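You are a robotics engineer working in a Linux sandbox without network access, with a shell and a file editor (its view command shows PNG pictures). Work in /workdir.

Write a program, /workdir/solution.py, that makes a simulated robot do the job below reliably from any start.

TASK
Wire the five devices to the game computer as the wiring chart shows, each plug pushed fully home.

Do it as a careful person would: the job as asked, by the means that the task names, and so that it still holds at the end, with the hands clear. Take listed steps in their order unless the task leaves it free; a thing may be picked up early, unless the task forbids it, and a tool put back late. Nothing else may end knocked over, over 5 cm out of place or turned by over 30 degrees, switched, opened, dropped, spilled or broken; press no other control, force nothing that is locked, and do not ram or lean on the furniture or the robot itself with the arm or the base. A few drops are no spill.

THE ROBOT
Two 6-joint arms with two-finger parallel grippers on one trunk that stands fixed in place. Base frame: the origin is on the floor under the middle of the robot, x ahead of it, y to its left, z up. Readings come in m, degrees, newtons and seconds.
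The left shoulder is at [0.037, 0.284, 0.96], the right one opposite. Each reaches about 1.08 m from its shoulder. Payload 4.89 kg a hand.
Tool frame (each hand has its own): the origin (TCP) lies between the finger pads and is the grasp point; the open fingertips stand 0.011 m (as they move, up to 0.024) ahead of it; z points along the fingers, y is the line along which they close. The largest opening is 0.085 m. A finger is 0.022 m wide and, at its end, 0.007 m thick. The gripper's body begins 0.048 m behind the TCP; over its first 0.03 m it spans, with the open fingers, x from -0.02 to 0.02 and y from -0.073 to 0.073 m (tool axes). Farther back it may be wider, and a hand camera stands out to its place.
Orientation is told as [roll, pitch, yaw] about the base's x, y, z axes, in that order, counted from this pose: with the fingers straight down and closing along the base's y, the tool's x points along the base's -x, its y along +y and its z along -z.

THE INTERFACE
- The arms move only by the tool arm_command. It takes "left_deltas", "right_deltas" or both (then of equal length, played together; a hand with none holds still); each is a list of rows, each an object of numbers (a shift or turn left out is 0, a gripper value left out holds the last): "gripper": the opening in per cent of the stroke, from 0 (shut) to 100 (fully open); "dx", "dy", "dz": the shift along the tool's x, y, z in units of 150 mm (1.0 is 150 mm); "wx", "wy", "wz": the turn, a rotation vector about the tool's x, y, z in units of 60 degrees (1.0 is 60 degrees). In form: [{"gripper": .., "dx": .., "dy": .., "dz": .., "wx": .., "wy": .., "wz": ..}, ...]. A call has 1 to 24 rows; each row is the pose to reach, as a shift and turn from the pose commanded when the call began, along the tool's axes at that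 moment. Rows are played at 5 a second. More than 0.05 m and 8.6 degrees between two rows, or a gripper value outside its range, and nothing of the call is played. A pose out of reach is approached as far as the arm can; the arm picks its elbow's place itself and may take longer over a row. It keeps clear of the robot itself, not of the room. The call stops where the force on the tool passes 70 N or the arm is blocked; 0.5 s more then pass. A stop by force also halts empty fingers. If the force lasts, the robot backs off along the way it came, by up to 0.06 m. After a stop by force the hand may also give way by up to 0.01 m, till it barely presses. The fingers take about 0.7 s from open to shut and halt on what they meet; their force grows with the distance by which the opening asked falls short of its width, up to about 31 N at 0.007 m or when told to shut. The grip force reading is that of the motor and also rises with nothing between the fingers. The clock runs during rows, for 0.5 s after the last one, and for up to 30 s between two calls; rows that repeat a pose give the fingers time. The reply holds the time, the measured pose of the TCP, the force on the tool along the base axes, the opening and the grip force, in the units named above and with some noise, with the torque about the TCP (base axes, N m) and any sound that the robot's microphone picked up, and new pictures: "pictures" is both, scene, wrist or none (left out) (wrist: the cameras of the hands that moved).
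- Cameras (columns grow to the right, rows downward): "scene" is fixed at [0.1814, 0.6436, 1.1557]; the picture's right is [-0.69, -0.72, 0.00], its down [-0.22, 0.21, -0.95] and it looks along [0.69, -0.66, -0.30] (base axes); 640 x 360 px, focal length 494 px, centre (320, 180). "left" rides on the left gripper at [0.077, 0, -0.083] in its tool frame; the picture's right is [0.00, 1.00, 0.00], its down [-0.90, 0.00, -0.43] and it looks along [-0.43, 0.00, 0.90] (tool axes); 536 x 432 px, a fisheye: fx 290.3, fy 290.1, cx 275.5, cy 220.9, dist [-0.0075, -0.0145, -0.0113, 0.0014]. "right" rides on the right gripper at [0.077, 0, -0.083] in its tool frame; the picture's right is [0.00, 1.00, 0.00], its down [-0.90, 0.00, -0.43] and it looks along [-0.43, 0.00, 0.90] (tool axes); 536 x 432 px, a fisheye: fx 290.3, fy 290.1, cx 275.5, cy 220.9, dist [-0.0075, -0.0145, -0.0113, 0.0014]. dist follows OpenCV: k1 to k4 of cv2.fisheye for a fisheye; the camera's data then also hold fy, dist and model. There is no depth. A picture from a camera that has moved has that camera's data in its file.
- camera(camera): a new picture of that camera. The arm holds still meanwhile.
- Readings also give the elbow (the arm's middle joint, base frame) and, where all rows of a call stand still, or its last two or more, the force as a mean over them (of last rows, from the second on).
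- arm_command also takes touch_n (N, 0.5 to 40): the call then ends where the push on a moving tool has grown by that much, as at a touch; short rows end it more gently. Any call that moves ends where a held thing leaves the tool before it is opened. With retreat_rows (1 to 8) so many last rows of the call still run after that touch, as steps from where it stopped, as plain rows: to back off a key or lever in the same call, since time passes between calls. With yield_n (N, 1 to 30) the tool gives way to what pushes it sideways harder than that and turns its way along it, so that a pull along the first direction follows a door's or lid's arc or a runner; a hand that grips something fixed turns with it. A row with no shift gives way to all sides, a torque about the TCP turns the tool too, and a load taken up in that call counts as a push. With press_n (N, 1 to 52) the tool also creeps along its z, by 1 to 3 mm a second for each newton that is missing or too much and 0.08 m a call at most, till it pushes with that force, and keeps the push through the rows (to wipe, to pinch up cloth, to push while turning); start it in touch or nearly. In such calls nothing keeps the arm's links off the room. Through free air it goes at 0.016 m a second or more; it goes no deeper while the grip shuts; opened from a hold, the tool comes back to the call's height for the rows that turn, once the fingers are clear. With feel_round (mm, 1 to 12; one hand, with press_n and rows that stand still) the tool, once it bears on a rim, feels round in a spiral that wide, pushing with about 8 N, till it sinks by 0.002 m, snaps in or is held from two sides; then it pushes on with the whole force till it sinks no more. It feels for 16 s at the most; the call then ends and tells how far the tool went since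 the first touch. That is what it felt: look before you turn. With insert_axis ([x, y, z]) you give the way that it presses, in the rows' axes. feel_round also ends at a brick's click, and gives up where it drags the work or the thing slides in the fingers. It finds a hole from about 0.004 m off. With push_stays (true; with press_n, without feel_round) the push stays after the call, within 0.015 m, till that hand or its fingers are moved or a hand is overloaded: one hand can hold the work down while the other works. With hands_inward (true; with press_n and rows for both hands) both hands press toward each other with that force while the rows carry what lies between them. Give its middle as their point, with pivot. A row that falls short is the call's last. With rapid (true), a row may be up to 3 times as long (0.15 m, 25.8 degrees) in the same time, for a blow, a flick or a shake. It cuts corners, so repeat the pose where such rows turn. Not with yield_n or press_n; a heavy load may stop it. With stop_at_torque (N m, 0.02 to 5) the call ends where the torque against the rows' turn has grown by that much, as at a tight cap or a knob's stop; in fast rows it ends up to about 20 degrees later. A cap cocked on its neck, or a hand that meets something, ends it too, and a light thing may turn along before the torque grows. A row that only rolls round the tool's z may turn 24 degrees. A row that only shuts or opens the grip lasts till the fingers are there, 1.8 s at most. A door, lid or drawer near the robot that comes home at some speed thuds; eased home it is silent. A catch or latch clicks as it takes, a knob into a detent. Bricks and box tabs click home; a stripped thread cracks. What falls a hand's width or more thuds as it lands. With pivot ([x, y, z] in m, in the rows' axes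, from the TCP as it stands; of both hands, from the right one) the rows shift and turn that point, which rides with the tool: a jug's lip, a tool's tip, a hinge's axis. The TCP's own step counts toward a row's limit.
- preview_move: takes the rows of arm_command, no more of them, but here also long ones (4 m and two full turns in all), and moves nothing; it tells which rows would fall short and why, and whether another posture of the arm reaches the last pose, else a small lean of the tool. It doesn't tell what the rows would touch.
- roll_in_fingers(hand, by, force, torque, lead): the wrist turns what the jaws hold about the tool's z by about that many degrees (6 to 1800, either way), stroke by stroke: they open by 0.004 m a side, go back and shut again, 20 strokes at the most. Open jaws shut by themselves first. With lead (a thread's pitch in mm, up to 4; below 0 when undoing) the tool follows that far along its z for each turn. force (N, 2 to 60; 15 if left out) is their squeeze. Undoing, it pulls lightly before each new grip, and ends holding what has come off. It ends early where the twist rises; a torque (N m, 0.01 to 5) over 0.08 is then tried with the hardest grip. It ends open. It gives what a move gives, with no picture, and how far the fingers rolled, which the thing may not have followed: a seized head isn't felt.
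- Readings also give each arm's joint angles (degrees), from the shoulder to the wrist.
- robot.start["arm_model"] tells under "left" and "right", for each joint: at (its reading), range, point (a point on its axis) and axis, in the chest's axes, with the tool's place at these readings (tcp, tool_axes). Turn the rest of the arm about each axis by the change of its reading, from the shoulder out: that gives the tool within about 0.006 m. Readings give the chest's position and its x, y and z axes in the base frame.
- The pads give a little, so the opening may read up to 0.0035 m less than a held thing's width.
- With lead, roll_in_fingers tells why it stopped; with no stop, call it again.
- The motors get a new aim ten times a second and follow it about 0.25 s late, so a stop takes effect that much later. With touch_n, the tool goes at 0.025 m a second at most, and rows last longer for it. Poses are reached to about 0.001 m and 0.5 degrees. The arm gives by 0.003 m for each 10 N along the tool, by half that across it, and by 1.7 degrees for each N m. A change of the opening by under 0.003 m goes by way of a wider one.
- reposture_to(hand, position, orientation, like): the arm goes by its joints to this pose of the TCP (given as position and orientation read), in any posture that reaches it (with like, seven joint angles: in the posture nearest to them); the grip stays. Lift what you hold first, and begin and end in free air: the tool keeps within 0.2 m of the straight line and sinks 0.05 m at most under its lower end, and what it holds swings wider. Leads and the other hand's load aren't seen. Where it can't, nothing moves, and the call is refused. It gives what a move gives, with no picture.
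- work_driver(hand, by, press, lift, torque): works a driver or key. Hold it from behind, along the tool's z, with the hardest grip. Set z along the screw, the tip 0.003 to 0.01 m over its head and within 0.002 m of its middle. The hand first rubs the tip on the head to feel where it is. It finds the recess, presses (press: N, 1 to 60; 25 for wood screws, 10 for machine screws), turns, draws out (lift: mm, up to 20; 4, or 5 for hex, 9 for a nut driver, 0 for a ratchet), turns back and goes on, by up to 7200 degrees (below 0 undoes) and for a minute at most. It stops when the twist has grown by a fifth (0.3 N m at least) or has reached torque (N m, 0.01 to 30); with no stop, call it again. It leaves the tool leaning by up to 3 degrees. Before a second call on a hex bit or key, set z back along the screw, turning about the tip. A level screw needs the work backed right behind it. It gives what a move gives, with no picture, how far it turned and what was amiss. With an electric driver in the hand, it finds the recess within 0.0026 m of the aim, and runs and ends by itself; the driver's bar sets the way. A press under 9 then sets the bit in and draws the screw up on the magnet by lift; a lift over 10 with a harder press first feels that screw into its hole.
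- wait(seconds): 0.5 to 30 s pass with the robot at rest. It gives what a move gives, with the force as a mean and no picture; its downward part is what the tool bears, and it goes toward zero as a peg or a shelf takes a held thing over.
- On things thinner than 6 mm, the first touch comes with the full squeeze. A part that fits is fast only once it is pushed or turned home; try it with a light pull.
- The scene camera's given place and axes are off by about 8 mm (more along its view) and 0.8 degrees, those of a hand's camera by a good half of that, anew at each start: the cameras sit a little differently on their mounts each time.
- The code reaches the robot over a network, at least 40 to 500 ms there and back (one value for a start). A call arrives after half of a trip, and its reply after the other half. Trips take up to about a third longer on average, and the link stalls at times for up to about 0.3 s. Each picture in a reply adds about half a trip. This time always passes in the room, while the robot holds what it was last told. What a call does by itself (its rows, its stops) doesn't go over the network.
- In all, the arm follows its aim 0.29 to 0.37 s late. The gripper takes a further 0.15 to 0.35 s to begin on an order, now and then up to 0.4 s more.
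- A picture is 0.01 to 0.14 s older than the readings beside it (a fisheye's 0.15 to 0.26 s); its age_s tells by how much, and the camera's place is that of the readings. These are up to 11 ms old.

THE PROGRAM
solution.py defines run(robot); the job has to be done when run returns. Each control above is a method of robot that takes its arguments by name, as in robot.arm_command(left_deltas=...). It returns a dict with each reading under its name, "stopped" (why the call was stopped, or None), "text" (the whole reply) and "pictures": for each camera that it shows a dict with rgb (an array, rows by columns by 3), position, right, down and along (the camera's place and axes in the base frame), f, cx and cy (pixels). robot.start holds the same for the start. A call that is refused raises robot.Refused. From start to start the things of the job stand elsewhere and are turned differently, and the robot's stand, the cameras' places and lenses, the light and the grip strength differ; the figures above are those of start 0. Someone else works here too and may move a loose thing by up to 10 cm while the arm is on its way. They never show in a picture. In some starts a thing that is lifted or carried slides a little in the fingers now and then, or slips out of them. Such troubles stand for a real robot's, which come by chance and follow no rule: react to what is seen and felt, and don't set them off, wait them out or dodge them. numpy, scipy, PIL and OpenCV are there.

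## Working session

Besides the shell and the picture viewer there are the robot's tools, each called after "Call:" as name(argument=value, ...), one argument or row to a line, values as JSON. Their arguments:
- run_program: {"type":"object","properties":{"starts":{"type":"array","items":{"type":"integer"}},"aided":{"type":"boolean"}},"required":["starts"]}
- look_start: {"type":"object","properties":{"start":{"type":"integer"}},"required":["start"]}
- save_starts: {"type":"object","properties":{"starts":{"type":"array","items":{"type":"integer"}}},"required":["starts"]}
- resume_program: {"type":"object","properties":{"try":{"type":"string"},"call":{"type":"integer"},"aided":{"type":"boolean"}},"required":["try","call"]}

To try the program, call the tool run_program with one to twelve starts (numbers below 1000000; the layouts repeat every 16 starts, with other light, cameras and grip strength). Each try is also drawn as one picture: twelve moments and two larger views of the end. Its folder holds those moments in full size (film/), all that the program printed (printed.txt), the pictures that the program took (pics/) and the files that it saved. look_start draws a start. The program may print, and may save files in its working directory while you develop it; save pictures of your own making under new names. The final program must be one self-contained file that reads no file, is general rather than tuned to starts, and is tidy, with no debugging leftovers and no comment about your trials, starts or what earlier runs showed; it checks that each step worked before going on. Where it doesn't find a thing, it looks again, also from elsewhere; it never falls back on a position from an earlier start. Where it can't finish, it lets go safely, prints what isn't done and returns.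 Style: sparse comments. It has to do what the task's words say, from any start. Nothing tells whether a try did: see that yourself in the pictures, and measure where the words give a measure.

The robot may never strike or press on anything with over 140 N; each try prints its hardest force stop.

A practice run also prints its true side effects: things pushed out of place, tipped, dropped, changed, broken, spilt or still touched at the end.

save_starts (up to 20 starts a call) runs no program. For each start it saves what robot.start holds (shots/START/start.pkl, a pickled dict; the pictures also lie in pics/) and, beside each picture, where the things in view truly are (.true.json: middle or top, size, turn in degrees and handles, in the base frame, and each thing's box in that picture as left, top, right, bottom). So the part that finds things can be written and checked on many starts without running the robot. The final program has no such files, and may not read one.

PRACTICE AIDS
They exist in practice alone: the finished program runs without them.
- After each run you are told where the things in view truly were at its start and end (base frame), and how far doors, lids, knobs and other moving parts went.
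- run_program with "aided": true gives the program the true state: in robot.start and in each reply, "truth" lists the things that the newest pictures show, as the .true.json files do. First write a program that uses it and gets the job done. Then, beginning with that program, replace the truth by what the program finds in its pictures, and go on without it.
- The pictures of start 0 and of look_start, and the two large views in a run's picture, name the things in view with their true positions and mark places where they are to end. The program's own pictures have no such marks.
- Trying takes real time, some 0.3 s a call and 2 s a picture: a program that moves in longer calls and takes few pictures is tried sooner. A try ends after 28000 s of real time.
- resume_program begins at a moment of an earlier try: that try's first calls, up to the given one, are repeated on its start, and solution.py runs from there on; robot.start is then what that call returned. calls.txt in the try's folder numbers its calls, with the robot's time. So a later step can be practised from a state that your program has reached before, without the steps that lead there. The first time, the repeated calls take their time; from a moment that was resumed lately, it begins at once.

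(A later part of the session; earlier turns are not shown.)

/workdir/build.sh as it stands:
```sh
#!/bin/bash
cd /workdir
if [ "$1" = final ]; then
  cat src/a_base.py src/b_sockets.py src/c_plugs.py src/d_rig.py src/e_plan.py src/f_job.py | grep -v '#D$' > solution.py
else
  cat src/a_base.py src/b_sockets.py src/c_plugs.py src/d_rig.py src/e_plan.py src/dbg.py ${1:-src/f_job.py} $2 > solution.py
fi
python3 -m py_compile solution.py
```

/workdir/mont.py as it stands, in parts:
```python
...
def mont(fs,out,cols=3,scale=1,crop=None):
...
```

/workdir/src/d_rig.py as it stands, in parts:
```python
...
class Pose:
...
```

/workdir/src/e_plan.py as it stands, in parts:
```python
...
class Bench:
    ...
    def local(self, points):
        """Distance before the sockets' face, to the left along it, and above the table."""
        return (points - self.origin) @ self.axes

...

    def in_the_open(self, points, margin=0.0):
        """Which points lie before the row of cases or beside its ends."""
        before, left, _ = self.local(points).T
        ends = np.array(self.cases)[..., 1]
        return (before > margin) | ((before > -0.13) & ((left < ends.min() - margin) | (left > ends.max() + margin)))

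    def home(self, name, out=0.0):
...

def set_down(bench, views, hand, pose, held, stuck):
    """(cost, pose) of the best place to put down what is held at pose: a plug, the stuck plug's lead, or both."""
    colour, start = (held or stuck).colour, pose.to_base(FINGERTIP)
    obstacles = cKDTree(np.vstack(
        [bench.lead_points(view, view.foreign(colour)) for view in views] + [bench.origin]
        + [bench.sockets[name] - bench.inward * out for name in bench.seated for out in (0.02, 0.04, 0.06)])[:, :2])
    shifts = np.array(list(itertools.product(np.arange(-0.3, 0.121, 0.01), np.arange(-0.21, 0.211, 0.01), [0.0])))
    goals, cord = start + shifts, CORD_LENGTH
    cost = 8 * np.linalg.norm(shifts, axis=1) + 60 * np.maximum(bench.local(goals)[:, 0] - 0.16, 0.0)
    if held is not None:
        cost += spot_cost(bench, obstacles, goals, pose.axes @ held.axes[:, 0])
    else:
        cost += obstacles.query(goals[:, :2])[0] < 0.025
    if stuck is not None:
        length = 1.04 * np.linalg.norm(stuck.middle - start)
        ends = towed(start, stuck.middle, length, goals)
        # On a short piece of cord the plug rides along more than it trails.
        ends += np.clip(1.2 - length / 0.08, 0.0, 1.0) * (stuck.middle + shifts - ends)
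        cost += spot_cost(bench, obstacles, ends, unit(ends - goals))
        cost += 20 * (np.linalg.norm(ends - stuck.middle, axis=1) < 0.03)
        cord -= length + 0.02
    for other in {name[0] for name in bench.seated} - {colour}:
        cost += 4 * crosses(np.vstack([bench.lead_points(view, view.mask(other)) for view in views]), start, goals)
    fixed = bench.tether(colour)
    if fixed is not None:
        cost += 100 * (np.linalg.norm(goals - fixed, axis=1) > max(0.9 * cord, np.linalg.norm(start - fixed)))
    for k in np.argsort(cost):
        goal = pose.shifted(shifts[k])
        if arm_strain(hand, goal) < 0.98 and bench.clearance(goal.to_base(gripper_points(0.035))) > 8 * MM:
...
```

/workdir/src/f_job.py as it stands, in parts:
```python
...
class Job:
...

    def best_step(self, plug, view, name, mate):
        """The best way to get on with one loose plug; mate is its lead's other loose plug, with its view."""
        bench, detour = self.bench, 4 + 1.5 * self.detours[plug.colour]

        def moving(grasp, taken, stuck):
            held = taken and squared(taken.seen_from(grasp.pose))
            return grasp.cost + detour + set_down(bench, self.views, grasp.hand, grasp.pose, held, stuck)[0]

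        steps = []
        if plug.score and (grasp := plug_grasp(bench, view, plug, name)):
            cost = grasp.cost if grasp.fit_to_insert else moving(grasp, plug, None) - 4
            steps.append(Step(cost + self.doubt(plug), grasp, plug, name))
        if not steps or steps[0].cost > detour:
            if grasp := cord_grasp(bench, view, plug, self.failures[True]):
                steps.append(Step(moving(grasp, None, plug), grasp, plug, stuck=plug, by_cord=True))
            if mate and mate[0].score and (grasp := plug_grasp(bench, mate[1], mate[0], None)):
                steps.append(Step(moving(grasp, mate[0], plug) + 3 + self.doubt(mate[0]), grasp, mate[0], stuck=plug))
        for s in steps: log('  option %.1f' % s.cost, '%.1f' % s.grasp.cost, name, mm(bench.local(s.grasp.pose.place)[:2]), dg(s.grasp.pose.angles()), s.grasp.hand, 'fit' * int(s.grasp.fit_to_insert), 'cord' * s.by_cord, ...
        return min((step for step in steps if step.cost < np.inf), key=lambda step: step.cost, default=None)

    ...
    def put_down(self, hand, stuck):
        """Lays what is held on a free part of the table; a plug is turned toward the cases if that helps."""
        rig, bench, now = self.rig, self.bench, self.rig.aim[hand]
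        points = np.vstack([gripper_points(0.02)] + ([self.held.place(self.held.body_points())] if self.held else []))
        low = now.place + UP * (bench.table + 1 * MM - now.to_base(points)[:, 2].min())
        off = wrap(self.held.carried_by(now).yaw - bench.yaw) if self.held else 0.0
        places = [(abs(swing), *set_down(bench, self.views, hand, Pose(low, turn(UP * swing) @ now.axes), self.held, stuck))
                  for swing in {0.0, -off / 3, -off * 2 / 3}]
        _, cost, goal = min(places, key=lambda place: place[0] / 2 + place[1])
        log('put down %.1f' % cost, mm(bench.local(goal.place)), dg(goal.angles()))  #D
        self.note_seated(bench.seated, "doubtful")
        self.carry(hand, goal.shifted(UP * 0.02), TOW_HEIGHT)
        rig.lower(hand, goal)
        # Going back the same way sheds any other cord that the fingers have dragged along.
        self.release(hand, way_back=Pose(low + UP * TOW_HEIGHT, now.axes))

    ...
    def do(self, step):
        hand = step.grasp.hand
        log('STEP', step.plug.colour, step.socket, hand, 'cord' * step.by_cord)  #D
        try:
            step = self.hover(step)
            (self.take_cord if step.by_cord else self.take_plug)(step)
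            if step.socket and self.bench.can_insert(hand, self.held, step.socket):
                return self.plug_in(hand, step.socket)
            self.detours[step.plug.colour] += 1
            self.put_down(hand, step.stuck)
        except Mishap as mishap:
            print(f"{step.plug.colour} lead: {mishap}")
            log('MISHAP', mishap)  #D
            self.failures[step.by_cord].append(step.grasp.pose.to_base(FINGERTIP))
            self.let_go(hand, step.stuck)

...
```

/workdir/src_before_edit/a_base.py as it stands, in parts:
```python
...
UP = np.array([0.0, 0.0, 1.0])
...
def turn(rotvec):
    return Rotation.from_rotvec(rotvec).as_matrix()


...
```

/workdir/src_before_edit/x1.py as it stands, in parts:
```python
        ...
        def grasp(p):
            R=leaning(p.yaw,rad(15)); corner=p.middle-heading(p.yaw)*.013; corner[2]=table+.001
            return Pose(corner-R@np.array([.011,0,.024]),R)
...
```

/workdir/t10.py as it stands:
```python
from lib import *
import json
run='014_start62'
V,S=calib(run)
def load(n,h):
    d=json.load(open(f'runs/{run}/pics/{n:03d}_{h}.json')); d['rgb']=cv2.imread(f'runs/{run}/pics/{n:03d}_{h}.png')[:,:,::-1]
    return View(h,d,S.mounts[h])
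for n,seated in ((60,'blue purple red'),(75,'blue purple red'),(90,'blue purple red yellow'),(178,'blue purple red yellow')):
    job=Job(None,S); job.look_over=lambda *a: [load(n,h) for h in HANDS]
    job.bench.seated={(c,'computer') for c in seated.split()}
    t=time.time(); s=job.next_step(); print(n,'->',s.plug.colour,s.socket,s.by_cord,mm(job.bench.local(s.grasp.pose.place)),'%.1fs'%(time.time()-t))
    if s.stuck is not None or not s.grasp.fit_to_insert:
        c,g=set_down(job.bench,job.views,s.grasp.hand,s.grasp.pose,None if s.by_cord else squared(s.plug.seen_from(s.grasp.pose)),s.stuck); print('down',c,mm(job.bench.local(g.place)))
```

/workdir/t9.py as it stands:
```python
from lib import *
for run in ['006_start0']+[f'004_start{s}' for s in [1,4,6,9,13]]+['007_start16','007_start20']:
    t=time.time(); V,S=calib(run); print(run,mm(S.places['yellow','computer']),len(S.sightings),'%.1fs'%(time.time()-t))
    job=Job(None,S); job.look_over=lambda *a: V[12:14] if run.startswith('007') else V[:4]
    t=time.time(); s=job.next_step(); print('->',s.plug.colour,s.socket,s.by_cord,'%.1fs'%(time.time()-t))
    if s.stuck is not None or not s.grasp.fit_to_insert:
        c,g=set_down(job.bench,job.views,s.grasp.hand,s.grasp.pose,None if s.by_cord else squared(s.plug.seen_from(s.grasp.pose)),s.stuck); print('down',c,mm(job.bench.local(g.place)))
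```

View /workdir/v/b.png

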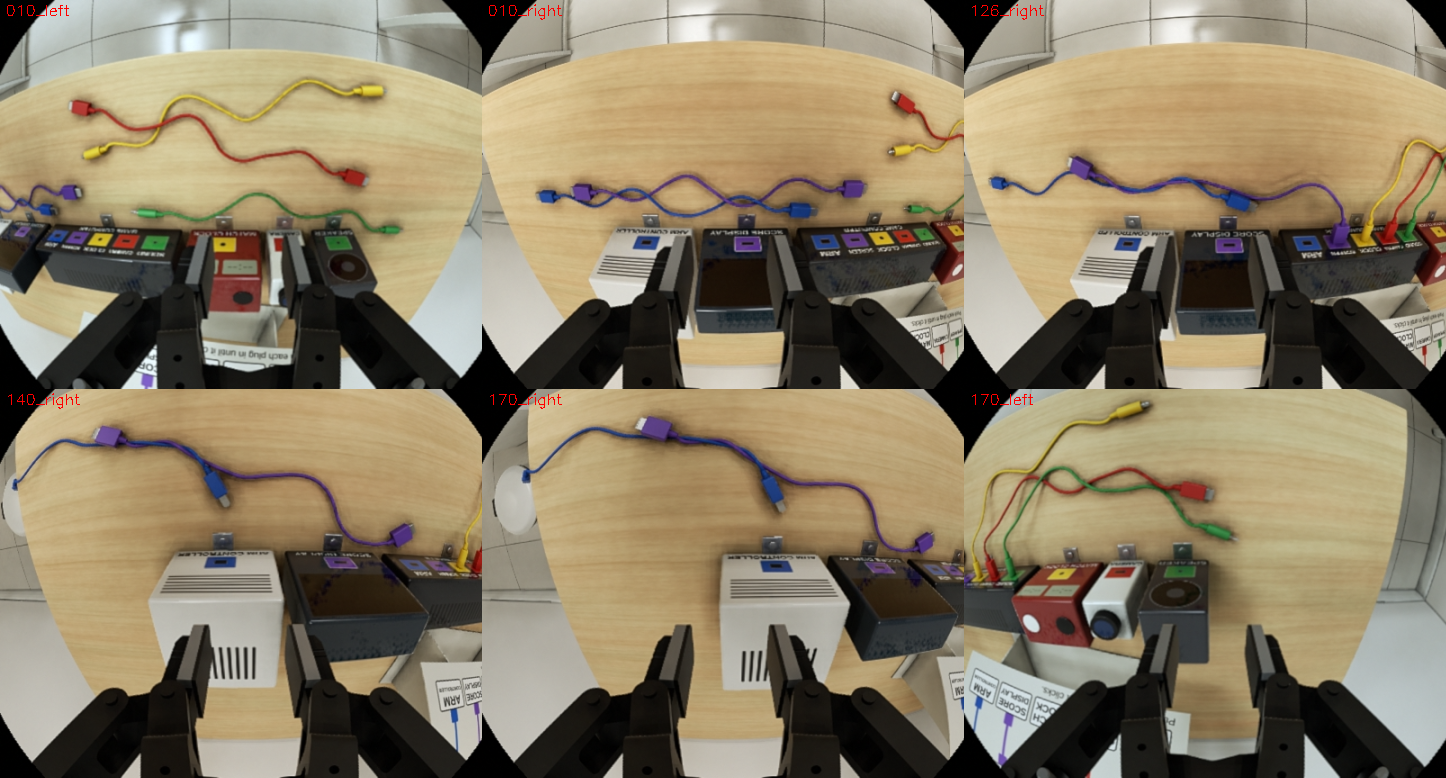

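```bash
cd /workdir && cp -r src src_v15 && python3 - <<'E'
import re
p='src/e_plan.py'; s=open(p).read()
s=s.replace('''    def in_the_open(self, points, margin=0.0):
        """Which points lie before the row of cases or beside its ends."""
        before, left, _ = self.local(points).T
        ends = np.array(self.cases)[..., 1]
        return (before > margin) | ((before > -0.13) & ((left < ends.min() - margin) | (left > ends.max() + margin)))
''','''    def past_the_row(self, points):
        """How far these points lie to the side of the row of cases."""
        left, ends = self.local(points)[..., 1], np.array(self.cases)[..., 1]
        return np.maximum(ends.min() - left, left - ends.max())

    def in_the_open(self, points, margin=0.0):
        """Which points lie before the row of cases or beside its ends."""
        before = self.local(points)[..., 0]
        return (before > margin) | ((before > -0.13) & (self.past_the_row(points) > margin))
''')
s=s.replace('''def set_down(bench, views, hand, pose, held, stuck):''','''def set_down(bench, views, hand, pose, held, stuck, least_tow):''')
s=s.replace('''    cost = 8 * np.linalg.norm(shifts, axis=1) + 60 * np.maximum(bench.local(goals)[:, 0] - 0.16, 0.0)
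''','''    cost = (8 * np.linalg.norm(shifts, axis=1) + 60 * np.maximum(bench.local(goals)[:, 0] - 0.16, 0.0)
            + 40 * np.maximum(bench.past_the_row(goals) - 0.12, 0.0))
''')
s=s.replace("axis=1) < 0.03)\n        cord -=","axis=1) < least_tow)\n        cord -=")
open(p,'w').write(s)
p='src/f_job.py'; s=open(p).read()
s=s.replace('''    def best_step(self, plug, view, name, mate):''','''    def place_for(self, hand, pose, held, stuck):
        """Where to put down what is held. A short tow may only bend the cord, so each further one is longer."""
        least_tow = 0.03 + 0.02 * min(self.detours[(held or stuck).colour], 3)
        return set_down(self.bench, self.views, hand, pose, held, stuck, least_tow)

    def best_step(self, plug, view, name, mate):''')
s=s.replace("set_down(bench, self.views, grasp.hand, grasp.pose, held, stuck)[0]","self.place_for(grasp.hand, grasp.pose, held, stuck)[0]")
s=s.replace("*set_down(bench, self.views, hand, Pose(low, turn(UP * swing) @ now.axes), self.held, stuck))","*self.place_for(hand, Pose(low, turn(UP * swing) @ now.axes), self.held, stuck))")
s=s.replace('''            self.detours[step.plug.colour] += 1
            self.put_down(hand, step.stuck)
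''','''            self.put_down(hand, step.stuck)
            self.detours[step.plug.colour] += 1
''')
open(p,'w').write(s)
E
diff -r src_v15 src; sed -i 's/c,g=set_down(job.bench,job.views,/c,g=job.place_for(/' t9.py t10.py; python3 t10.py | cut -c1-200 | grep -v option; cat mont.py
```

```text
diff -r src_v15/e_plan.py src/e_plan.py
80a81,85
>     def past_the_row(self, points):
>         """How far these points lie to the side of the row of cases."""
>         left, ends = self.local(points)[..., 1], np.array(self.cases)[..., 1]
>         return np.maximum(ends.min() - left, left - ends.max())
> 
83,85c88,89
<         before, left, _ = self.local(points).T
<         ends = np.array(self.cases)[..., 1]
<         return (before > margin) | ((before > -0.13) & ((left < ends.min() - margin) | (left > ends.max() + margin)))
---
>         before = self.local(points)[..., 0]
>         return (before > margin) | ((before > -0.13) & (self.past_the_row(points) > margin))
323c327
< def set_down(bench, views, hand, pose, held, stuck):
---
> def set_down(bench, views, hand, pose, held, stuck, least_tow):
331c335,336
<     cost = 8 * np.linalg.norm(shifts, axis=1) + 60 * np.maximum(bench.local(goals)[:, 0] - 0.16, 0.0)
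---
>     cost = (8 * np.linalg.norm(shifts, axis=1) + 60 * np.maximum(bench.local(goals)[:, 0] - 0.16, 0.0)
>             + 40 * np.maximum(bench.past_the_row(goals) - 0.12, 0.0))
342c347
<         cost += 20 * (np.linalg.norm(ends - stuck.middle, axis=1) < 0.03)
---
>         cost += 20 * (np.linalg.norm(ends - stuck.middle, axis=1) < least_tow)
diff -r src_v15/f_job.py src/f_job.py
107a108,112
>     def place_for(self, hand, pose, held, stuck):
>         """Where to put down what is held. A short tow may only bend the cord, so each further one is longer."""
>         least_tow = 0.03 + 0.02 * min(self.detours[(held or stuck).colour], 3)
>         return set_down(self.bench, self.views, hand, pose, held, stuck, least_tow)
> 
114c119
<             return grasp.cost + detour + set_down(bench, self.views, grasp.hand, grasp.pose, held, stuck)[0]
---
>             return grasp.cost + detour + self.place_for(grasp.hand, grasp.pose, held, stuck)[0]
269c274
<         places = [(abs(swing), *set_down(bench, self.views, hand, Pose(low, turn(UP * swing) @ now.axes), self.held, stuck))
---
>         places = [(abs(swing), *self.place_for(hand, Pose(low, turn(UP * swing) @ now.axes), self.held, stuck))
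347d351
<             self.detours[step.plug.colour] += 1
348a353
>             self.detours[step.plug.colour] += 1
loose {'green': [([52.1, 105.9], -95.1, 0.84, ''), ([46.0, 479.1], 86.4, 0.86, '')], 'red': [([23.0, 372.6], 70.9, 0.92, '')], 'yellow': [([142.6, -38.6], -85.6, 0.93, ''), ([168.2, 332.6], 93.8, 0.86
60 -> green None True [51.4, 145.0, 26.7] 1.6s
down 4.938867901345191 [131.3, 104.9, 26.7]
loose {'green': [([121.5, 47.5], -101.7, 0.91, ''), ([46.8, 418.2], 76.9, 0.88, '')], 'red': [([52.5, 321.4], 64.2, 0.93, '')], 'yellow': [([168.3, 333.2], 93.7, 0.89, ''), ([142.1, -38.7], -86.3, 0.9
75 -> yellow ('yellow', 'computer') False [142.8, -29.0, 26.2] 1.3s
loose {'green': [([46.9, 417.8], 75.8, 0.87, ''), ([119.8, 53.2], -107.6, 0.6, '')], 'red': [([52.5, 321.1], 64.2, 0.91, '')], 'yellow': [([168.5, 300.8], 93.0, 0.92, '')], 'purple': [([175.1, -312.1]
90 -> green None False [46.7, 418.5, 26.1] 4.9s
down 5.259895840680131 [66.9, 508.5, 26.1]
loose {'green': [([170.2, -120.1], -95.5, 0.91, ''), ([109.4, 242.8], 76.8, 0.85, '')], 'red': [([178.3, 331.0], 96.0, 0.98, '')], 'yellow': [([231.4, 117.3], 65.4, 0.83, '')], 'purple': [([175.1, -31
178 -> green None True [166.8, -86.3, 24.8] 1.7s
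down 3.7257820901623893 [176.9, -56.3, 24.8]
import sys,cv2,numpy as np
def mont(fs,out,cols=3,scale=1,crop=None):
    ims=[]
    for f in fs:
        im=cv2.imread(f) if isinstance(f,str) else f
        if crop: im=im[crop[1]:crop[3],crop[0]:crop[2]]
        im=cv2.resize(im,None,fx=scale,fy=scale,interpolation=cv2.INTER_CUBIC if scale>1 else cv2.INTER_AREA)
        if isinstance(f,str): cv2.putText(im,f.split('/')[-1][:-4],(5,15),0,.5,(0,0,255),1)
        ims.append(im)
    h=max(i.shape[0] for i in ims);w=max(i.shape[1] for i in ims)
    ims=[cv2.copyMakeBorder(i,0,h-i.shape[0],0,w-i.shape[1],0) for i in ims]
    while len(ims)%cols: ims.append(0*ims[0])
    cv2.imwrite(out,np.vstack([np.hstack(ims[i:i+cols]) for i in range(0,len(ims),cols)]))
if __name__=='__main__':
    mont(sys.argv[4:],sys.argv[1],int(sys.argv[2]),float(sys.argv[3]))
```

```bash
cd /workdir && python3 - <<'E'
import cv2,glob,numpy as np
ims=[]
for s in range(16):
    f=glob.glob(f'shots/{s}/**/*scene.png',recursive=True)[0]
    im=cv2.imread(f)[20:290,100:460].copy(); cv2.putText(im,str(s),(3,15),0,.5,(0,0,255),1); ims.append(im)
cv2.imwrite('v/c.png',np.vstack([np.hstack(ims[i:i+4]) for i in range(0,16,4)]))
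E
```

```text
(no output)
```

View /workdir/v/c.png

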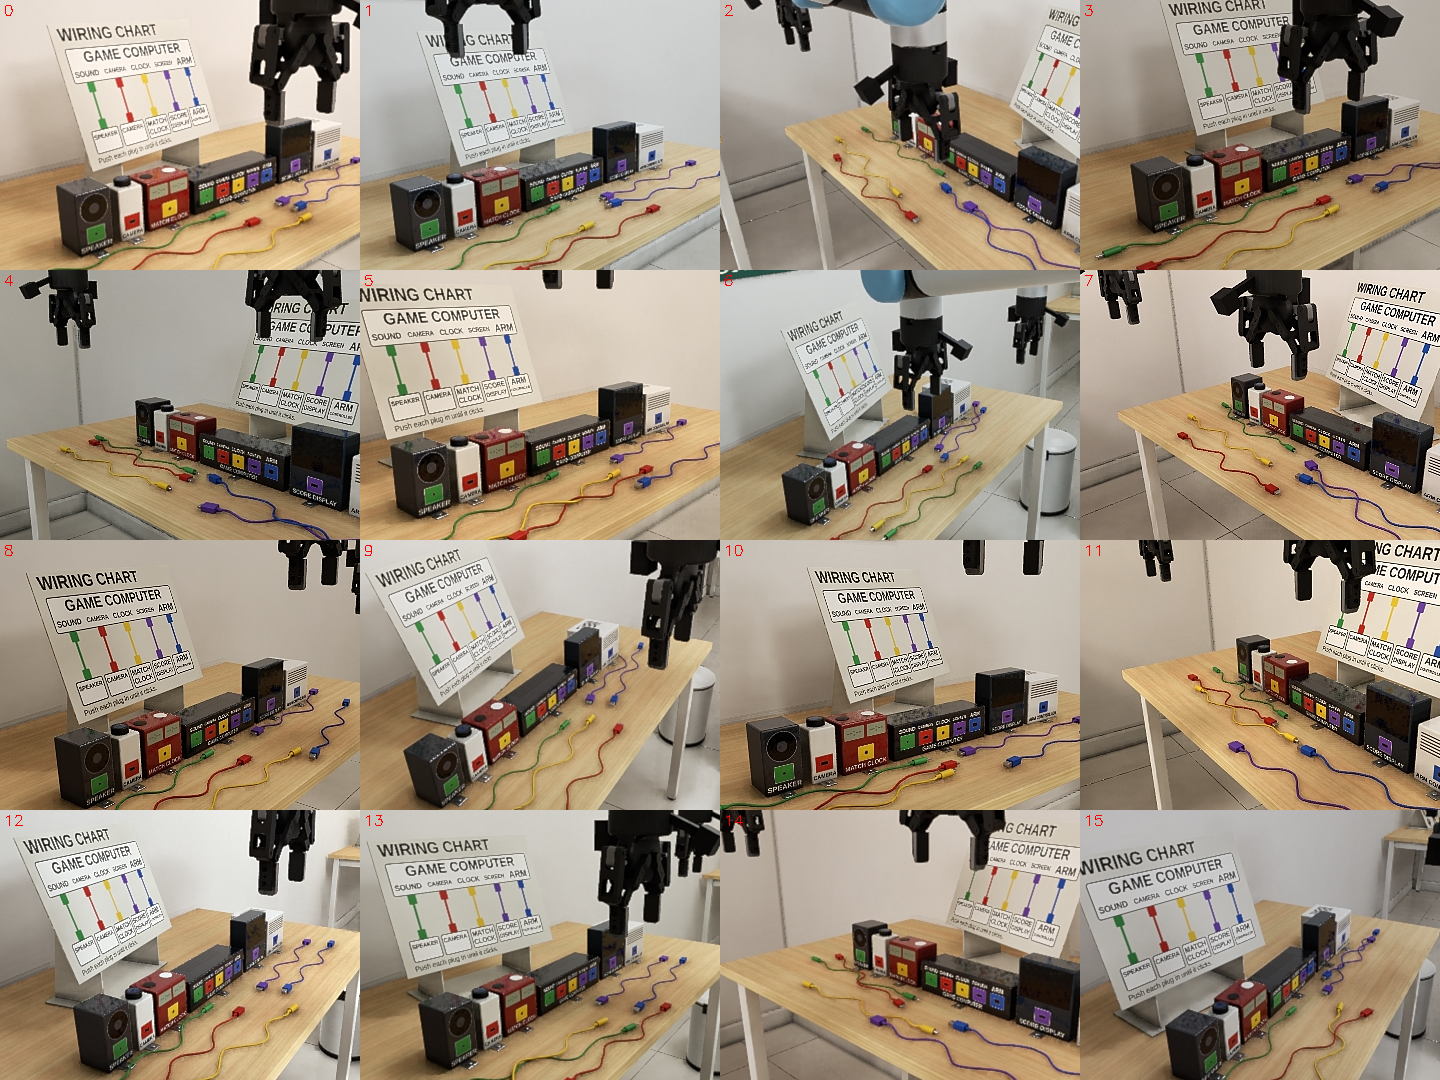

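```bash
cd /workdir && ./build.sh && grep -c "" solution.py
```

```text
1503
```

Call:
run_program(
  starts=[63,110,111,127,106,107,108,126],
)

```text
start 63: the program ran to its end; ended at 526 s after 195 calls; force stops 0; side effects: none; picture: runs/017_start63/film.png
truly, at the start (base frame, m): green lead middle [0.862, 0.243, 0.743]; green plug middle [0.861, 0.056, 0.746], turned 175.0 degrees; green plug middle [0.894, 0.43, 0.746], turned -5.0 degrees; red lead middle [0.756, 0.161, 0.744]; red plug middle [0.701, -0.017, 0.745], turned 160.0 degrees; red plug middle [0.804, 0.34, 0.745], turned -14.0 degrees; yellow lead middle [0.721, 0.166, 0.743]; yellow plug middle [0.765, -0.009, 0.746], turned -168.0 degrees; yellow plug middle [0.688, 0.346, 0.746], turned 8.0 degrees; purple lead middle [0.83, -0.259, 0.744]; purple plug middle [0.826, -0.075, 0.746], turned 1.0 degrees; purple plug middle [0.829, -0.444, 0.746], turned 177.0 degrees; blue lead middle [0.848, -0.331, 0.744]; blue plug middle [0.858, -0.145, 0.748], turned -5.0 degrees; blue plug middle [0.835, -0.517, 0.747], turned 176.0 degrees
truly, at the end (base frame, m): green lead middle [0.798, 0.197, 0.759]; green plug middle [0.878, 0.072, 0.776], turned -91.0 degrees; green plug middle [0.878, 0.325, 0.776], turned -89.0 degrees; red lead middle [0.794, 0.144, 0.758]; red plug middle [0.875, 0.026, 0.777], turned -90.0 degrees; red plug middle [0.875, 0.252, 0.776], turned -90.0 degrees; yellow lead middle [0.786, 0.073, 0.76]; yellow plug middle [0.876, -0.02, 0.776], turned -91.0 degrees; yellow plug middle [0.876, 0.167, 0.777], turned -90.0 degrees; purple lead middle [0.79, -0.155, 0.76]; purple plug middle [0.875, -0.066, 0.777], turned -91.0 degrees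; purple plug middle [0.875, -0.217, 0.777], turned -90.0 degrees; blue lead middle [0.795, -0.229, 0.762]; blue plug middle [0.877, -0.113, 0.776], turned -88.0 degrees; blue plug middle [0.877, -0.35, 0.777], turned -90.0 degrees; wiring chart middle [1.121, 0.11, 0.926], turned -102.0 degrees
All ten plugs are home.

start 110: the program ran to its end; ended at 360 s after 127 calls; force stops 0; side effects: none; picture: runs/017_start110/film.png
truly, at the start (base frame, m): green lead middle [0.79, 0.373, 0.743]; green plug middle [0.787, 0.185, 0.746], turned 179.0 degrees; green plug middle [0.793, 0.561, 0.746], turned -1.0 degrees; red lead middle [0.792, 0.357, 0.744]; red plug middle [0.745, 0.178, 0.745], turned 163.0 degrees; red plug middle [0.851, 0.534, 0.745], turned -17.0 degrees; yellow lead middle [0.684, 0.227, 0.743]; yellow plug middle [0.697, 0.042, 0.746], turned -176.0 degrees; yellow plug middle [0.672, 0.412, 0.746], turned 4.0 degrees; purple lead middle [0.661, -0.043, 0.743]; purple plug middle [0.657, 0.142, 0.746], turned 1.0 degrees; purple plug middle [0.664, -0.229, 0.746], turned -179.0 degrees; blue lead middle [0.761, -0.18, 0.743]; blue plug middle [0.748, 0.007, 0.747], turned 4.0 degrees; blue plug middle [0.774, -0.367, 0.747], turned -176.0 degrees
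truly, at the end (base frame, m): green lead middle [0.75, 0.303, 0.76]; green plug middle [0.828, 0.172, 0.776], turned -91.0 degrees; green plug middle [0.828, 0.425, 0.776], turned -90.0 degrees; red lead middle [0.743, 0.239, 0.763]; red plug middle [0.825, 0.126, 0.776], turned -91.0 degrees; red plug middle [0.825, 0.352, 0.776], turned -90.0 degrees; yellow lead middle [0.736, 0.179, 0.758]; yellow plug middle [0.826, 0.08, 0.776], turned -91.0 degrees; yellow plug middle [0.825, 0.267, 0.777], turned -90.0 degrees; purple lead middle [0.731, -0.047, 0.761]; purple plug middle [0.825, 0.034, 0.777], turned -90.0 degrees; purple plug middle [0.825, -0.117, 0.777], turned -90.0 degrees; blue lead middle [0.746, -0.129, 0.76]; blue plug middle [0.827, -0.012, 0.777], turned -89.0 degrees; blue plug middle [0.828, -0.25, 0.776], turned -90.0 degrees; wiring chart middle [1.102, 0.13, 0.926], turned -103.0 degrees
All ten plugs are home.

start 111: the program ran to its end; ended at 501 s after 196 calls; force stops 0; side effects: none; picture: runs/017_start111/film.png
truly, at the start (base frame, m): green lead middle [0.862, 0.243, 0.743]; green plug middle [0.861, 0.056, 0.746], turned 175.0 degrees; green plug middle [0.894, 0.43, 0.746], turned -5.0 degrees; red lead middle [0.756, 0.161, 0.744]; red plug middle [0.701, -0.017, 0.745], turned 160.0 degrees; red plug middle [0.804, 0.34, 0.745], turned -14.0 degrees; yellow lead middle [0.721, 0.166, 0.743]; yellow plug middle [0.765, -0.009, 0.746], turned -168.0 degrees; yellow plug middle [0.688, 0.346, 0.746], turned 8.0 degrees; purple lead middle [0.83, -0.259, 0.744]; purple plug middle [0.826, -0.075, 0.746], turned 1.0 degrees; purple plug middle [0.829, -0.444, 0.746], turned 177.0 degrees;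 blue lead middle [0.848, -0.331, 0.744]; blue plug middle [0.858, -0.145, 0.748], turned -5.0 degrees; blue plug middle [0.835, -0.517, 0.747], turned 176.0 degrees
truly, at the end (base frame, m): green lead middle [0.798, 0.198, 0.759]; green plug middle [0.878, 0.072, 0.776], turned -90.0 degrees; green plug middle [0.878, 0.325, 0.776], turned -90.0 degrees; red lead middle [0.794, 0.145, 0.758]; red plug middle [0.875, 0.026, 0.777], turned -91.0 degrees; red plug middle [0.875, 0.252, 0.776], turned -90.0 degrees; yellow lead middle [0.785, 0.073, 0.759]; yellow plug middle [0.875, -0.019, 0.776], turned -93.0 degrees; yellow plug middle [0.876, 0.167, 0.776], turned -90.0 degrees; purple lead middle [0.788, -0.158, 0.76]; purple plug middle [0.875, -0.066, 0.777], turned -89.0 degrees; purple plug middle [0.875, -0.217, 0.777], turned -89.0 degrees; blue lead middle [0.795, -0.224, 0.763]; blue plug middle [0.877, -0.112, 0.776], turned -91.0 degrees; blue plug middle [0.877, -0.35, 0.776], turned -90.0 degrees; wiring chart middle [1.121, 0.11, 0.926], turned -102.0 degrees
All ten plugs are home.

start 127: the program ran to its end; ended at 521 s after 196 calls; force stops 0; side effects: none; picture: runs/017_start127/film.png
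truly, at the start (base frame, m): green lead middle [0.862, 0.243, 0.743]; green plug middle [0.861, 0.056, 0.746], turned 175.0 degrees; green plug middle [0.894, 0.43, 0.746], turned -5.0 degrees; red lead middle [0.756, 0.161, 0.744]; red plug middle [0.701, -0.017, 0.745], turned 160.0 degrees; red plug middle [0.804, 0.34, 0.745], turned -14.0 degrees; yellow lead middle [0.721, 0.166, 0.743]; yellow plug middle [0.765, -0.009, 0.746], turned -168.0 degrees; yellow plug middle [0.688, 0.346, 0.746], turned 8.0 degrees; purple lead middle [0.83, -0.259, 0.744]; purple plug middle [0.826, -0.075, 0.746], turned 1.0 degrees; purple plug middle [0.829, -0.444, 0.746], turned 177.0 degrees; blue lead middle [0.848, -0.331, 0.744]; blue plug middle [0.858, -0.145, 0.748], turned -5.0 degrees; blue plug middle [0.835, -0.517, 0.747], turned 176.0 degrees
truly, at the end (base frame, m): green lead middle [0.798, 0.198, 0.759]; green plug middle [0.878, 0.072, 0.776], turned -90.0 degrees; green plug middle [0.878, 0.325, 0.776], turned -90.0 degrees; red lead middle [0.794, 0.144, 0.758]; red plug middle [0.875, 0.026, 0.777], turned -90.0 degrees; red plug middle [0.875, 0.252, 0.776], turned -90.0 degrees; yellow lead middle [0.786, 0.073, 0.759]; yellow plug middle [0.876, -0.019, 0.776], turned -92.0 degrees; yellow plug middle [0.876, 0.167, 0.776], turned -90.0 degrees; purple lead middle [0.788, -0.16, 0.761]; purple plug middle [0.874, -0.065, 0.777], turned -92.0 degrees; purple plug middle [0.875, -0.217, 0.777], turned -89.0 degrees; blue lead middle [0.794, -0.225, 0.763]; blue plug middle [0.877, -0.112, 0.776], turned -89.0 degrees; blue plug middle [0.877, -0.35, 0.776], turned -90.0 degrees; wiring chart middle [1.121, 0.11, 0.926], turned -102.0 degrees
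All ten plugs are home.

start 106: the program ran to its end; ended at 380 s after 139 calls; force stops 0; side effects: none; picture: runs/017_start106/film.png
truly, at the start (base frame, m): green lead middle [0.857, 0.258, 0.743]; green plug middle [0.851, 0.07, 0.746], turned 174.0 degrees; green plug middle [0.892, 0.444, 0.746], turned -6.0 degrees; red lead middle [0.805, 0.226, 0.743]; red plug middle [0.802, 0.041, 0.745], turned 179.0 degrees; red plug middle [0.807, 0.412, 0.745], turned -1.0 degrees; yellow lead middle [0.767, 0.26, 0.743]; yellow plug middle [0.771, 0.075, 0.746], turned -179.0 degrees; yellow plug middle [0.764, 0.446, 0.746], turned 1.0 degrees; purple lead middle [0.83, -0.225, 0.743]; purple plug middle [0.835, -0.039, 0.746], turned -1.0 degrees; purple plug middle [0.825, -0.41, 0.746], turned 179.0 degrees; blue lead middle [0.753, -0.249, 0.743]; blue plug middle [0.732, -0.063, 0.747], turned 6.0 degrees; blue plug middle [0.773, -0.436, 0.747], turned -174.0 degrees
truly, at the end (base frame, m): green lead middle [0.798, 0.199, 0.761]; green plug middle [0.878, 0.072, 0.776], turned -90.0 degrees; green plug middle [0.878, 0.325, 0.776], turned -90.0 degrees; red lead middle [0.794, 0.148, 0.759]; red plug middle [0.875, 0.027, 0.776], turned -92.0 degrees; red plug middle [0.875, 0.252, 0.777], turned -90.0 degrees; yellow lead middle [0.785, 0.073, 0.76]; yellow plug middle [0.874, -0.02, 0.777], turned -91.0 degrees; yellow plug middle [0.876, 0.167, 0.776], turned -90.0 degrees; purple lead middle [0.782, -0.146, 0.759]; purple plug middle [0.875, -0.066, 0.776], turned -90.0 degrees; purple plug middle [0.875, -0.217, 0.777], turned -90.0 degrees; blue lead middle [0.794, -0.228, 0.766]; blue plug middle [0.877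, -0.112, 0.776], turned -90.0 degrees; blue plug middle [0.877, -0.35, 0.777], turned -90.0 degrees; wiring chart middle [1.172, -0.066, 0.926], turned -72.0 degrees
All ten plugs are home.

start 107: the program ran to its end; ended at 410 s after 142 calls; force stops 0; side effects: none; picture: runs/017_start107/film.png
truly, at the start (base frame, m): green lead middle [0.802, 0.356, 0.743]; green plug middle [0.799, 0.168, 0.746], turned 177.0 degrees; green plug middle [0.816, 0.544, 0.746], turned -3.0 degrees; red lead middle [0.746, 0.341, 0.743]; red plug middle [0.756, 0.156, 0.745], turned -177.0 degrees; red plug middle [0.736, 0.527, 0.745], turned 3.0 degrees; yellow lead middle [0.72, 0.246, 0.743]; yellow plug middle [0.748, 0.063, 0.746], turned -175.0 degrees; yellow plug middle [0.713, 0.432, 0.746], turned 5.0 degrees; purple lead middle [0.659, -0.088, 0.743]; purple plug middle [0.639, 0.096, 0.746], turned 6.0 degrees; purple plug middle [0.68, -0.272, 0.746], turned -174.0 degrees; blue lead middle [0.773, -0.189, 0.743]; blue plug middle [0.742, -0.004, 0.747], turned 9.0 degrees; blue plug middle [0.803, -0.374, 0.747], turned -171.0 degrees
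truly, at the end (base frame, m): green lead middle [0.751, 0.301, 0.762]; green plug middle [0.828, 0.172, 0.776], turned -90.0 degrees; green plug middle [0.828, 0.425, 0.776], turned -89.0 degrees; red lead middle [0.749, 0.246, 0.761]; red plug middle [0.826, 0.126, 0.776], turned -90.0 degrees; red plug middle [0.826, 0.352, 0.776], turned -90.0 degrees; yellow lead middle [0.732, 0.176, 0.758]; yellow plug middle [0.826, 0.08, 0.776], turned -90.0 degrees; yellow plug middle [0.826, 0.267, 0.777], turned -90.0 degrees; purple lead middle [0.732, -0.047, 0.761]; purple plug middle [0.825, 0.034, 0.776], turned -90.0 degrees; purple plug middle [0.825, -0.117, 0.777], turned -90.0 degrees; blue lead middle [0.746, -0.128, 0.76]; blue plug middle [0.827, -0.012, 0.776], turned -90.0 degrees; blue plug middle [0.827, -0.25, 0.777], turned -90.0 degrees; wiring chart middle [1.056, 0.077, 0.926], turned -89.0 degrees
All ten plugs are home.

start 108: the program ran to its end; ended at 366 s after 139 calls; force stops 0; side effects: none; picture: runs/017_start108/film.png
truly, at the start (base frame, m): green lead middle [0.816, 0.205, 0.744]; green plug middle [0.817, 0.018, 0.746], turned 177.0 degrees; green plug middle [0.836, 0.393, 0.746], turned -3.0 degrees; red lead middle [0.749, 0.185, 0.743]; red plug middle [0.752, 0.0, 0.745], turned -179.0 degrees; red plug middle [0.747, 0.371, 0.745], turned 1.0 degrees; yellow lead middle [0.68, 0.113, 0.743]; yellow plug middle [0.654, -0.07, 0.746], turned 172.0 degrees; yellow plug middle [0.705, 0.297, 0.746], turned -8.0 degrees; purple lead middle [0.772, -0.33, 0.743]; purple plug middle [0.762, -0.145, 0.746], turned 3.0 degrees; purple plug middle [0.782, -0.515, 0.746], turned -177.0 degrees; blue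 lead middle [0.707, -0.347, 0.743]; blue plug middle [0.704, -0.159, 0.747], turned 1.0 degrees; blue plug middle [0.71, -0.534, 0.747], turned -179.0 degrees
truly, at the end (base frame, m): green lead middle [0.748, 0.148, 0.761]; green plug middle [0.828, 0.022, 0.776], turned -90.0 degrees; green plug middle [0.828, 0.275, 0.776], turned -90.0 degrees; red lead middle [0.745, 0.095, 0.758]; red plug middle [0.826, -0.024, 0.776], turned -90.0 degrees; red plug middle [0.825, 0.202, 0.776], turned -90.0 degrees; yellow lead middle [0.735, 0.02, 0.76]; yellow plug middle [0.826, -0.07, 0.776], turned -90.0 degrees; yellow plug middle [0.825, 0.116, 0.777], turned -87.0 degrees; purple lead middle [0.732, -0.196, 0.759]; purple plug middle [0.825, -0.116, 0.776], turned -90.0 degrees; purple plug middle [0.825, -0.267, 0.777], turned -90.0 degrees; blue lead middle [0.744, -0.277, 0.765]; blue plug middle [0.827, -0.162, 0.776], turned -90.0 degrees; blue plug middle [0.827, -0.4, 0.776], turned -90.0 degrees; wiring chart middle [1.11, 0.006, 0.926], turned -80.0 degrees
All ten plugs are home.

start 126: the program ran to its end; ended at 488 s after 184 calls; force stops 0; side effects: none; picture: runs/017_start126/film.png
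truly, at the start (base frame, m): green lead middle [0.79, 0.373, 0.743]; green plug middle [0.787, 0.185, 0.746], turned 179.0 degrees; green plug middle [0.793, 0.561, 0.746], turned -1.0 degrees; red lead middle [0.792, 0.357, 0.744]; red plug middle [0.745, 0.178, 0.745], turned 163.0 degrees; red plug middle [0.851, 0.534, 0.745], turned -17.0 degrees; yellow lead middle [0.684, 0.227, 0.743]; yellow plug middle [0.697, 0.042, 0.746], turned -176.0 degrees; yellow plug middle [0.672, 0.412, 0.746], turned 4.0 degrees; purple lead middle [0.661, -0.043, 0.743]; purple plug middle [0.657, 0.142, 0.746], turned 1.0 degrees; purple plug middle [0.664, -0.229, 0.746], turned -179.0 degrees; blue lead middle [0.761, -0.18, 0.743]; blue plug middle [0.748, 0.007, 0.747], turned 4.0 degrees; blue plug middle [0.774, -0.367, 0.747], turned -176.0 degrees
truly, at the end (base frame, m): green lead middle [0.751, 0.302, 0.759]; green plug middle [0.828, 0.172, 0.776], turned -90.0 degrees; green plug middle [0.828, 0.425, 0.776], turned -90.0 degrees; red lead middle [0.743, 0.236, 0.761]; red plug middle [0.825, 0.126, 0.775], turned -90.0 degrees; red plug middle [0.825, 0.352, 0.777], turned -90.0 degrees; yellow lead middle [0.736, 0.178, 0.757]; yellow plug middle [0.826, 0.08, 0.776], turned -91.0 degrees; yellow plug middle [0.826, 0.267, 0.776], turned -91.0 degrees; purple lead middle [0.73, -0.048, 0.761]; purple plug middle [0.823, 0.034, 0.777], turned -90.0 degrees; purple plug middle [0.825, -0.117, 0.777], turned -90.0 degrees; blue lead middle [0.746, -0.128, 0.759]; blue plug middle [0.827, -0.012, 0.776], turned -91.0 degrees; blue plug middle [0.827, -0.25, 0.777], turned -90.0 degrees; wiring chart middle [1.102, 0.13, 0.926], turned -103.0 degrees
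All ten plugs are home.
```

```bash
cd /workdir; for s in 126 106; do echo == $s; grep -E "^(STEP|put down|MISHAP|PUSH|clicked|inspect)" runs/017_start$s/out.txt | cut -c1-200; done
```

```text
== 126
STEP blue ('blue', 'computer') right 
clicked True 14.2
STEP purple ('purple', 'computer') left 
clicked True 9.5
STEP red ('red', 'computer') left 
clicked True 9.7
STEP green None left cord
put down 4.9 [122.2, 78.0, 27.4] [-0.0, -28.0, 67.3]
STEP yellow ('yellow', 'computer') left 
clicked True 13.9
STEP green None left cord
put down 3.3 [79.6, 194.4, 25.5] [-0.0, -3.0, 70.7]
STEP green ('green', 'computer') left 
clicked True 18.2
STEP blue ('blue', 'device') right 
clicked True 14.6
STEP yellow ('yellow', 'device') left 
clicked True 14.7
STEP red ('red', 'device') left 
clicked True 11.0
STEP purple ('purple', 'device') right 
clicked True 9.8
STEP green ('green', 'device') left 
clicked True 17.3
inspect {'pd': -0.5, 'gc': -1.5, 'yd': -0.5, 'bd': 0.0, 'yc': -0.5, 'bc': -1.0, 'pc': -0.5, 'rd': -0.5, 'gd': -2.0, 'rc': -1.0}
PUSH HOME ('blue', 'computer') -1.0
PUSH HOME ('purple', 'computer') -0.5
PUSH HOME ('yellow', 'computer') -0.5
PUSH HOME ('red', 'computer') -1.0
inspect {'pd': 0.0, 'gc': -1.5, 'yd': -1.5, 'bd': -0.5, 'yc': -1.5, 'bc': -0.5, 'pc': 1.5, 'rd': -1.0, 'gd': -1.5, 'rc': -0.5}
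inspect {'pd': -0.5, 'gc': -1.5, 'yd': -1.5, 'bd': -0.5, 'yc': -1.5, 'bc': -1.0, 'pc': 1.0, 'rd': -1.0, 'gd': -1.5, 'rc': -1.5}
== 106
STEP green None left cord
put down 2.9 [115.7, 345.2, 27.4] [0.1, -28.0, -55.0]
STEP blue ('blue', 'computer') right 
clicked True 13.5
STEP purple ('purple', 'computer') right 
clicked True 8.4
STEP red ('red', 'computer') left 
clicked True 8.2
STEP yellow ('yellow', 'computer') left 
clicked True 11.6
STEP green ('green', 'computer') left 
clicked True 19.7
STEP purple ('purple', 'device') right 
clicked True 9.5
STEP yellow ('yellow', 'device') left 
clicked True 11.9
STEP blue ('blue', 'device') right 
clicked True 14.8
STEP red ('red', 'device') left 
clicked True 10.2
STEP green ('green', 'device') left 
clicked True 14.7
inspect {'rd': 0.5, 'pd': -0.5, 'pc': -0.5, 'bd': -1.5, 'yc': 1.0, 'yd': -1.0, 'bc': -1.5, 'rc': -0.5, 'gc': 0.0, 'gd': -1.0}
```

```bash
cd /workdir && ls runs/017_start126 | grep -v "^d0"; ls runs/017_start126/pics | tail -12
```

```text
calls.txt
film
film.png
out.txt
pics
printed.txt
solution.py
208_left.json
208_left.png
216_left.json
216_left.png
224_left.json
224_left.png
224_right.json
224_right.png
225_left.json
225_left.png
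225_right.json
225_right.png
```

```bash
cd /workdir && awk '/^inspect/{f=1} f' runs/017_start126/out.txt | cut -c1-250 | grep -v " left 1[0-9] err.*{}" | head -60
```

```text
inspect {'pd': -0.5, 'gc': -1.5, 'yd': -0.5, 'bd': 0.0, 'yc': -0.5, 'bc': -1.0, 'pc': -0.5, 'rd': -0.5, 'gd': -2.0, 'rc': -1.0}
PUSH HOME ('blue', 'computer') -1.0
   call 412.6 right 13 err [-2.0, 1.5, 1.3] [0.1, 0.0, 0.2] F [0.0, 0.2, -0.1] w 25.8 {}  
   call 414.7 right 6 err [-0.3, 0.9, 0.3] [0.0, -0.0, 0.2] F [-1.0, 0.2, 0.0] w 25.8 {}  
   call 416.4 right 4 err [2.0, 0.6, -0.3] [0.0, -0.0, 0.2] F [-0.1, -0.1, 0.8] w 25.8 {}  
   call 418.0 right 2 err [1.0, 0.5, -0.1] [0.0, -0.0, 0.2] F [0.8, -0.9, 0.7] w 25.8 {'touch_n': 14}  
   call 419.6 right 1 err [0.8, 0.4, -0.2] [0.0, -0.0, 0.1] F [-0.4, 0.5, 0.4] w 6.6 {}  
   call 422.4 right 10 err [3.4, 0.8, -1.8] [-0.2, 1.4, 0.2] F [-32.4, -3.7, 2.5] w 7.4 {'press_n': 35, 'insert_axis': [-0.9659253730244458, -0.0009687661811233808, 0.25881892365063114]}  
   call 424.9 right 1 err [-0.2, -0.3, 0.4] [-0.0, 0.1, -0.0] F [-0.7, 0.0, -0.2] w 18.2 {}  
   call 427.3 right 8 err [6.0, -1.0, 1.0] [0.3, -1.4, -0.0] F [-1.0, -1.3, 0.2] w 18.2 {}  
PUSH HOME ('purple', 'computer') -0.5
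   call 432.9 right 17 err [3.2, -0.6, -4.1] [-0.0, -1.1, -0.0] F [0.3, -0.4, -0.5] w 26.1 {}  
   call 435.6 left 5 err [4.4, -1.6, -0.2] [-0.1, -0.6, 0.2] F [-0.1, 0.5, 0.3] w 25.8 {}  
   call 437.3 left 4 err [2.5, 0.5, -0.6] [-0.1, -0.5, 0.2] F [-0.2, 0.8, -0.3] w 25.8 {}  
   call 438.9 left 2 err [1.9, 0.1, -0.4] [0.2, 0.1, 0.2] F [0.1, -0.1, -0.1] w 25.8 {'touch_n': 14}  
   call 440.5 left 1 err [1.4, -0.0, -0.5] [0.2, 0.1, 0.3] F [-0.7, -0.4, 1.0] w 6.7 {}  
   call 443.3 left 10 err [3.8, -0.7, -1.3] [0.3, 1.5, 0.1] F [-34.5, 3.6, 4.5] w 7.3 {'press_n': 35, 'insert_axis': [-0.9660874175206411, -0.0016423092696050453, 0.2582100008298695]}  
   call 445.6 left 1 err [-0.1, 0.3, 0.2] [-0.0, 0.1, 0.1] F [0.1, 0.4, -0.7] w 17.0 {}  
   call 448.0 left 8 err [8.6, 1.4, -0.4] [-0.3, -1.6, -0.2] F [-0.2, 0.3, 0.3] w 17.0 {}  
PUSH HOME ('yellow', 'computer') -0.5
   call 449.8 left 3 err [-0.9, 0.3, 2.1] [0.1, -0.2, -0.0] F [-0.4, -0.3, 0.3] w 25.9 {}  
   call 449.8 right 3 err [3.4, -0.8, -2.9] [-0.0, -1.1, -0.0] F [0.2, -0.2, -0.4] w 26.1 {}  
   call 451.8 left 6 err [-1.1, 2.0, 1.4] [0.2, -0.1, 0.0] F [-1.2, -0.3, -0.2] w 25.9 {}  
   call 453.5 left 4 err [0.5, 0.4, 2.0] [0.2, -0.1, 0.0] F [0.1, 0.1, -0.5] w 25.9 {}  
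   call 455.2 left 3 err [-0.7, -0.2, 0.3] [0.2, -0.1, 0.0] F [0.0, 0.9, 0.0] w 25.9 {'touch_n': 14}  
   call 456.8 left 1 err [-0.2, 0.1, 0.4] [-0.1, 0.3, 0.0] F [-0.1, 0.5, -0.1] w 6.6 {}  
   call 459.6 left 10 err [2.9, -0.9, -0.8] [-0.0, 1.6, 0.0] F [-32.9, 3.8, 1.6] w 6.9 {'press_n': 35, 'insert_axis': [-0.966124298396504, -0.00011524668024452037, 0.2580771721134306]}  
   call 461.8 left 1 err [-0.2, 0.3, -0.1] [-0.0, 0.1, 0.1] F [0.0, -0.1, 0.3] w 16.8 {}  
   call 464.2 left 8 err [6.4, 2.8, 2.4] [0.1, -1.6, 0.0] F [0.3, 0.4, 0.2] w 16.8 {}  
PUSH HOME ('red', 'computer') -1.0
   call 466.1 left 3 err [6.1, 1.8, 2.0] [-0.0, -1.2, 0.1] F [0.1, 0.2, 0.0] w 26.0 {}  
   call 466.1 right 3 err [2.2, -0.1, -2.9] [-0.2, -0.6, -0.0] F [0.0, -0.4, 0.4] w 26.1 {}  
   call 468.1 left 6 err [5.1, 1.2, -0.1] [0.1, -1.2, 0.1] F [-0.9, 0.3, 0.0] w 26.0 {}  
   call 469.8 left 4 err [5.4, -0.8, -0.3] [-0.1, -0.7, 0.1] F [0.0, -0.4, -0.2] w 26.0 {}  
   call 471.4 left 2 err [5.3, -0.2, -0.0] [-0.1, -0.7, 0.1] F [0.2, 0.3, 0.3] w 26.0 {'touch_n': 14}  
   call 472.8 left 1 err [4.1, -0.1, 0.2] [-0.1, -0.6, -0.4] F [-0.3, 0.4, -0.2] w 16.7 {}  
   call 475.6 left 10 err [11.9, -0.3, -1.5] [0.1, 1.1, -0.3] F [-30.0, 3.2, 0.9] w 16.7 {'press_n': 35, 'insert_axis': [-0.9647778508148785, 0.0009418511735401858, 0.263064272552149]}  
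   call 477.9 left 1 err [-0.2, 0.0, 0.1] [0.0, 0.1, -0.1] F [-0.7, 0.4, 0.0] w 26.7 {}  
   call 480.3 left 8 err [5.4, -0.1, 0.1] [-0.2, -1.6, -0.0] F [-0.1, -0.2, -0.3] w 26.7 {}  
   call 484.7 right 16 err [2.5, -1.0, 2.2] [-0.0, -0.4, -0.2] F [0.1, -0.3, 0.1] w 34.9 {}  
inspect {'pd': 0.0, 'gc': -1.5, 'yd': -1.5, 'bd': -0.5, 'yc': -1.5, 'bc': -0.5, 'pc': 1.5, 'rd': -1.0, 'gd': -1.5, 'rc': -0.5}
   call 487.7 left 8 err [3.6, 1.5, 0.8] [0.0, -0.9, 0.2] F [0.3, 0.3, 0.8] w 34.7 {}  
   call 487.7 right 8 err [2.8, -0.9, 2.1] [-0.0, -0.4, -0.2] F [-0.2, -0.7, -0.1] w 34.9 {}  
inspect {'pd': -0.5, 'gc': -1.5, 'yd': -1.5, 'bd': -0.5, 'yc': -1.5, 'bc': -1.0, 'pc': 1.0, 'rd': -1.0, 'gd': -1.5, 'rc': -1.5}
```

```bash
cd /workdir && ls runs/017_start126/pics | grep png | tail -12; python3 - <<'E'
from mont import mont
import glob
fs=sorted(glob.glob('runs/017_start126/pics/*.png'))[-10:]
print(fs)
mont([fs[i] for i in (1,3,4,5,7,9)],'v/b.png',3,1.5,(100,130,420,380))
E
```

```text
180_left.png
181_left.png
188_left.png
188_right.png
190_right.png
199_left.png
208_left.png
216_left.png
224_left.png
224_right.png
225_left.png
225_right.png
['runs/017_start126/pics/188_left.png', 'runs/017_start126/pics/188_right.png', 'runs/017_start126/pics/190_right.png', 'runs/017_start126/pics/199_left.png', 'runs/017_start126/pics/208_left.png', 'runs/017_start126/pics/216_left.png', 'runs/017_start126/pics/224_left.png', 'runs/017_start126/pics/224_right.png', 'runs/017_start126/pics/225_left.png', 'runs/017_start126/pics/225_right.png']
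```

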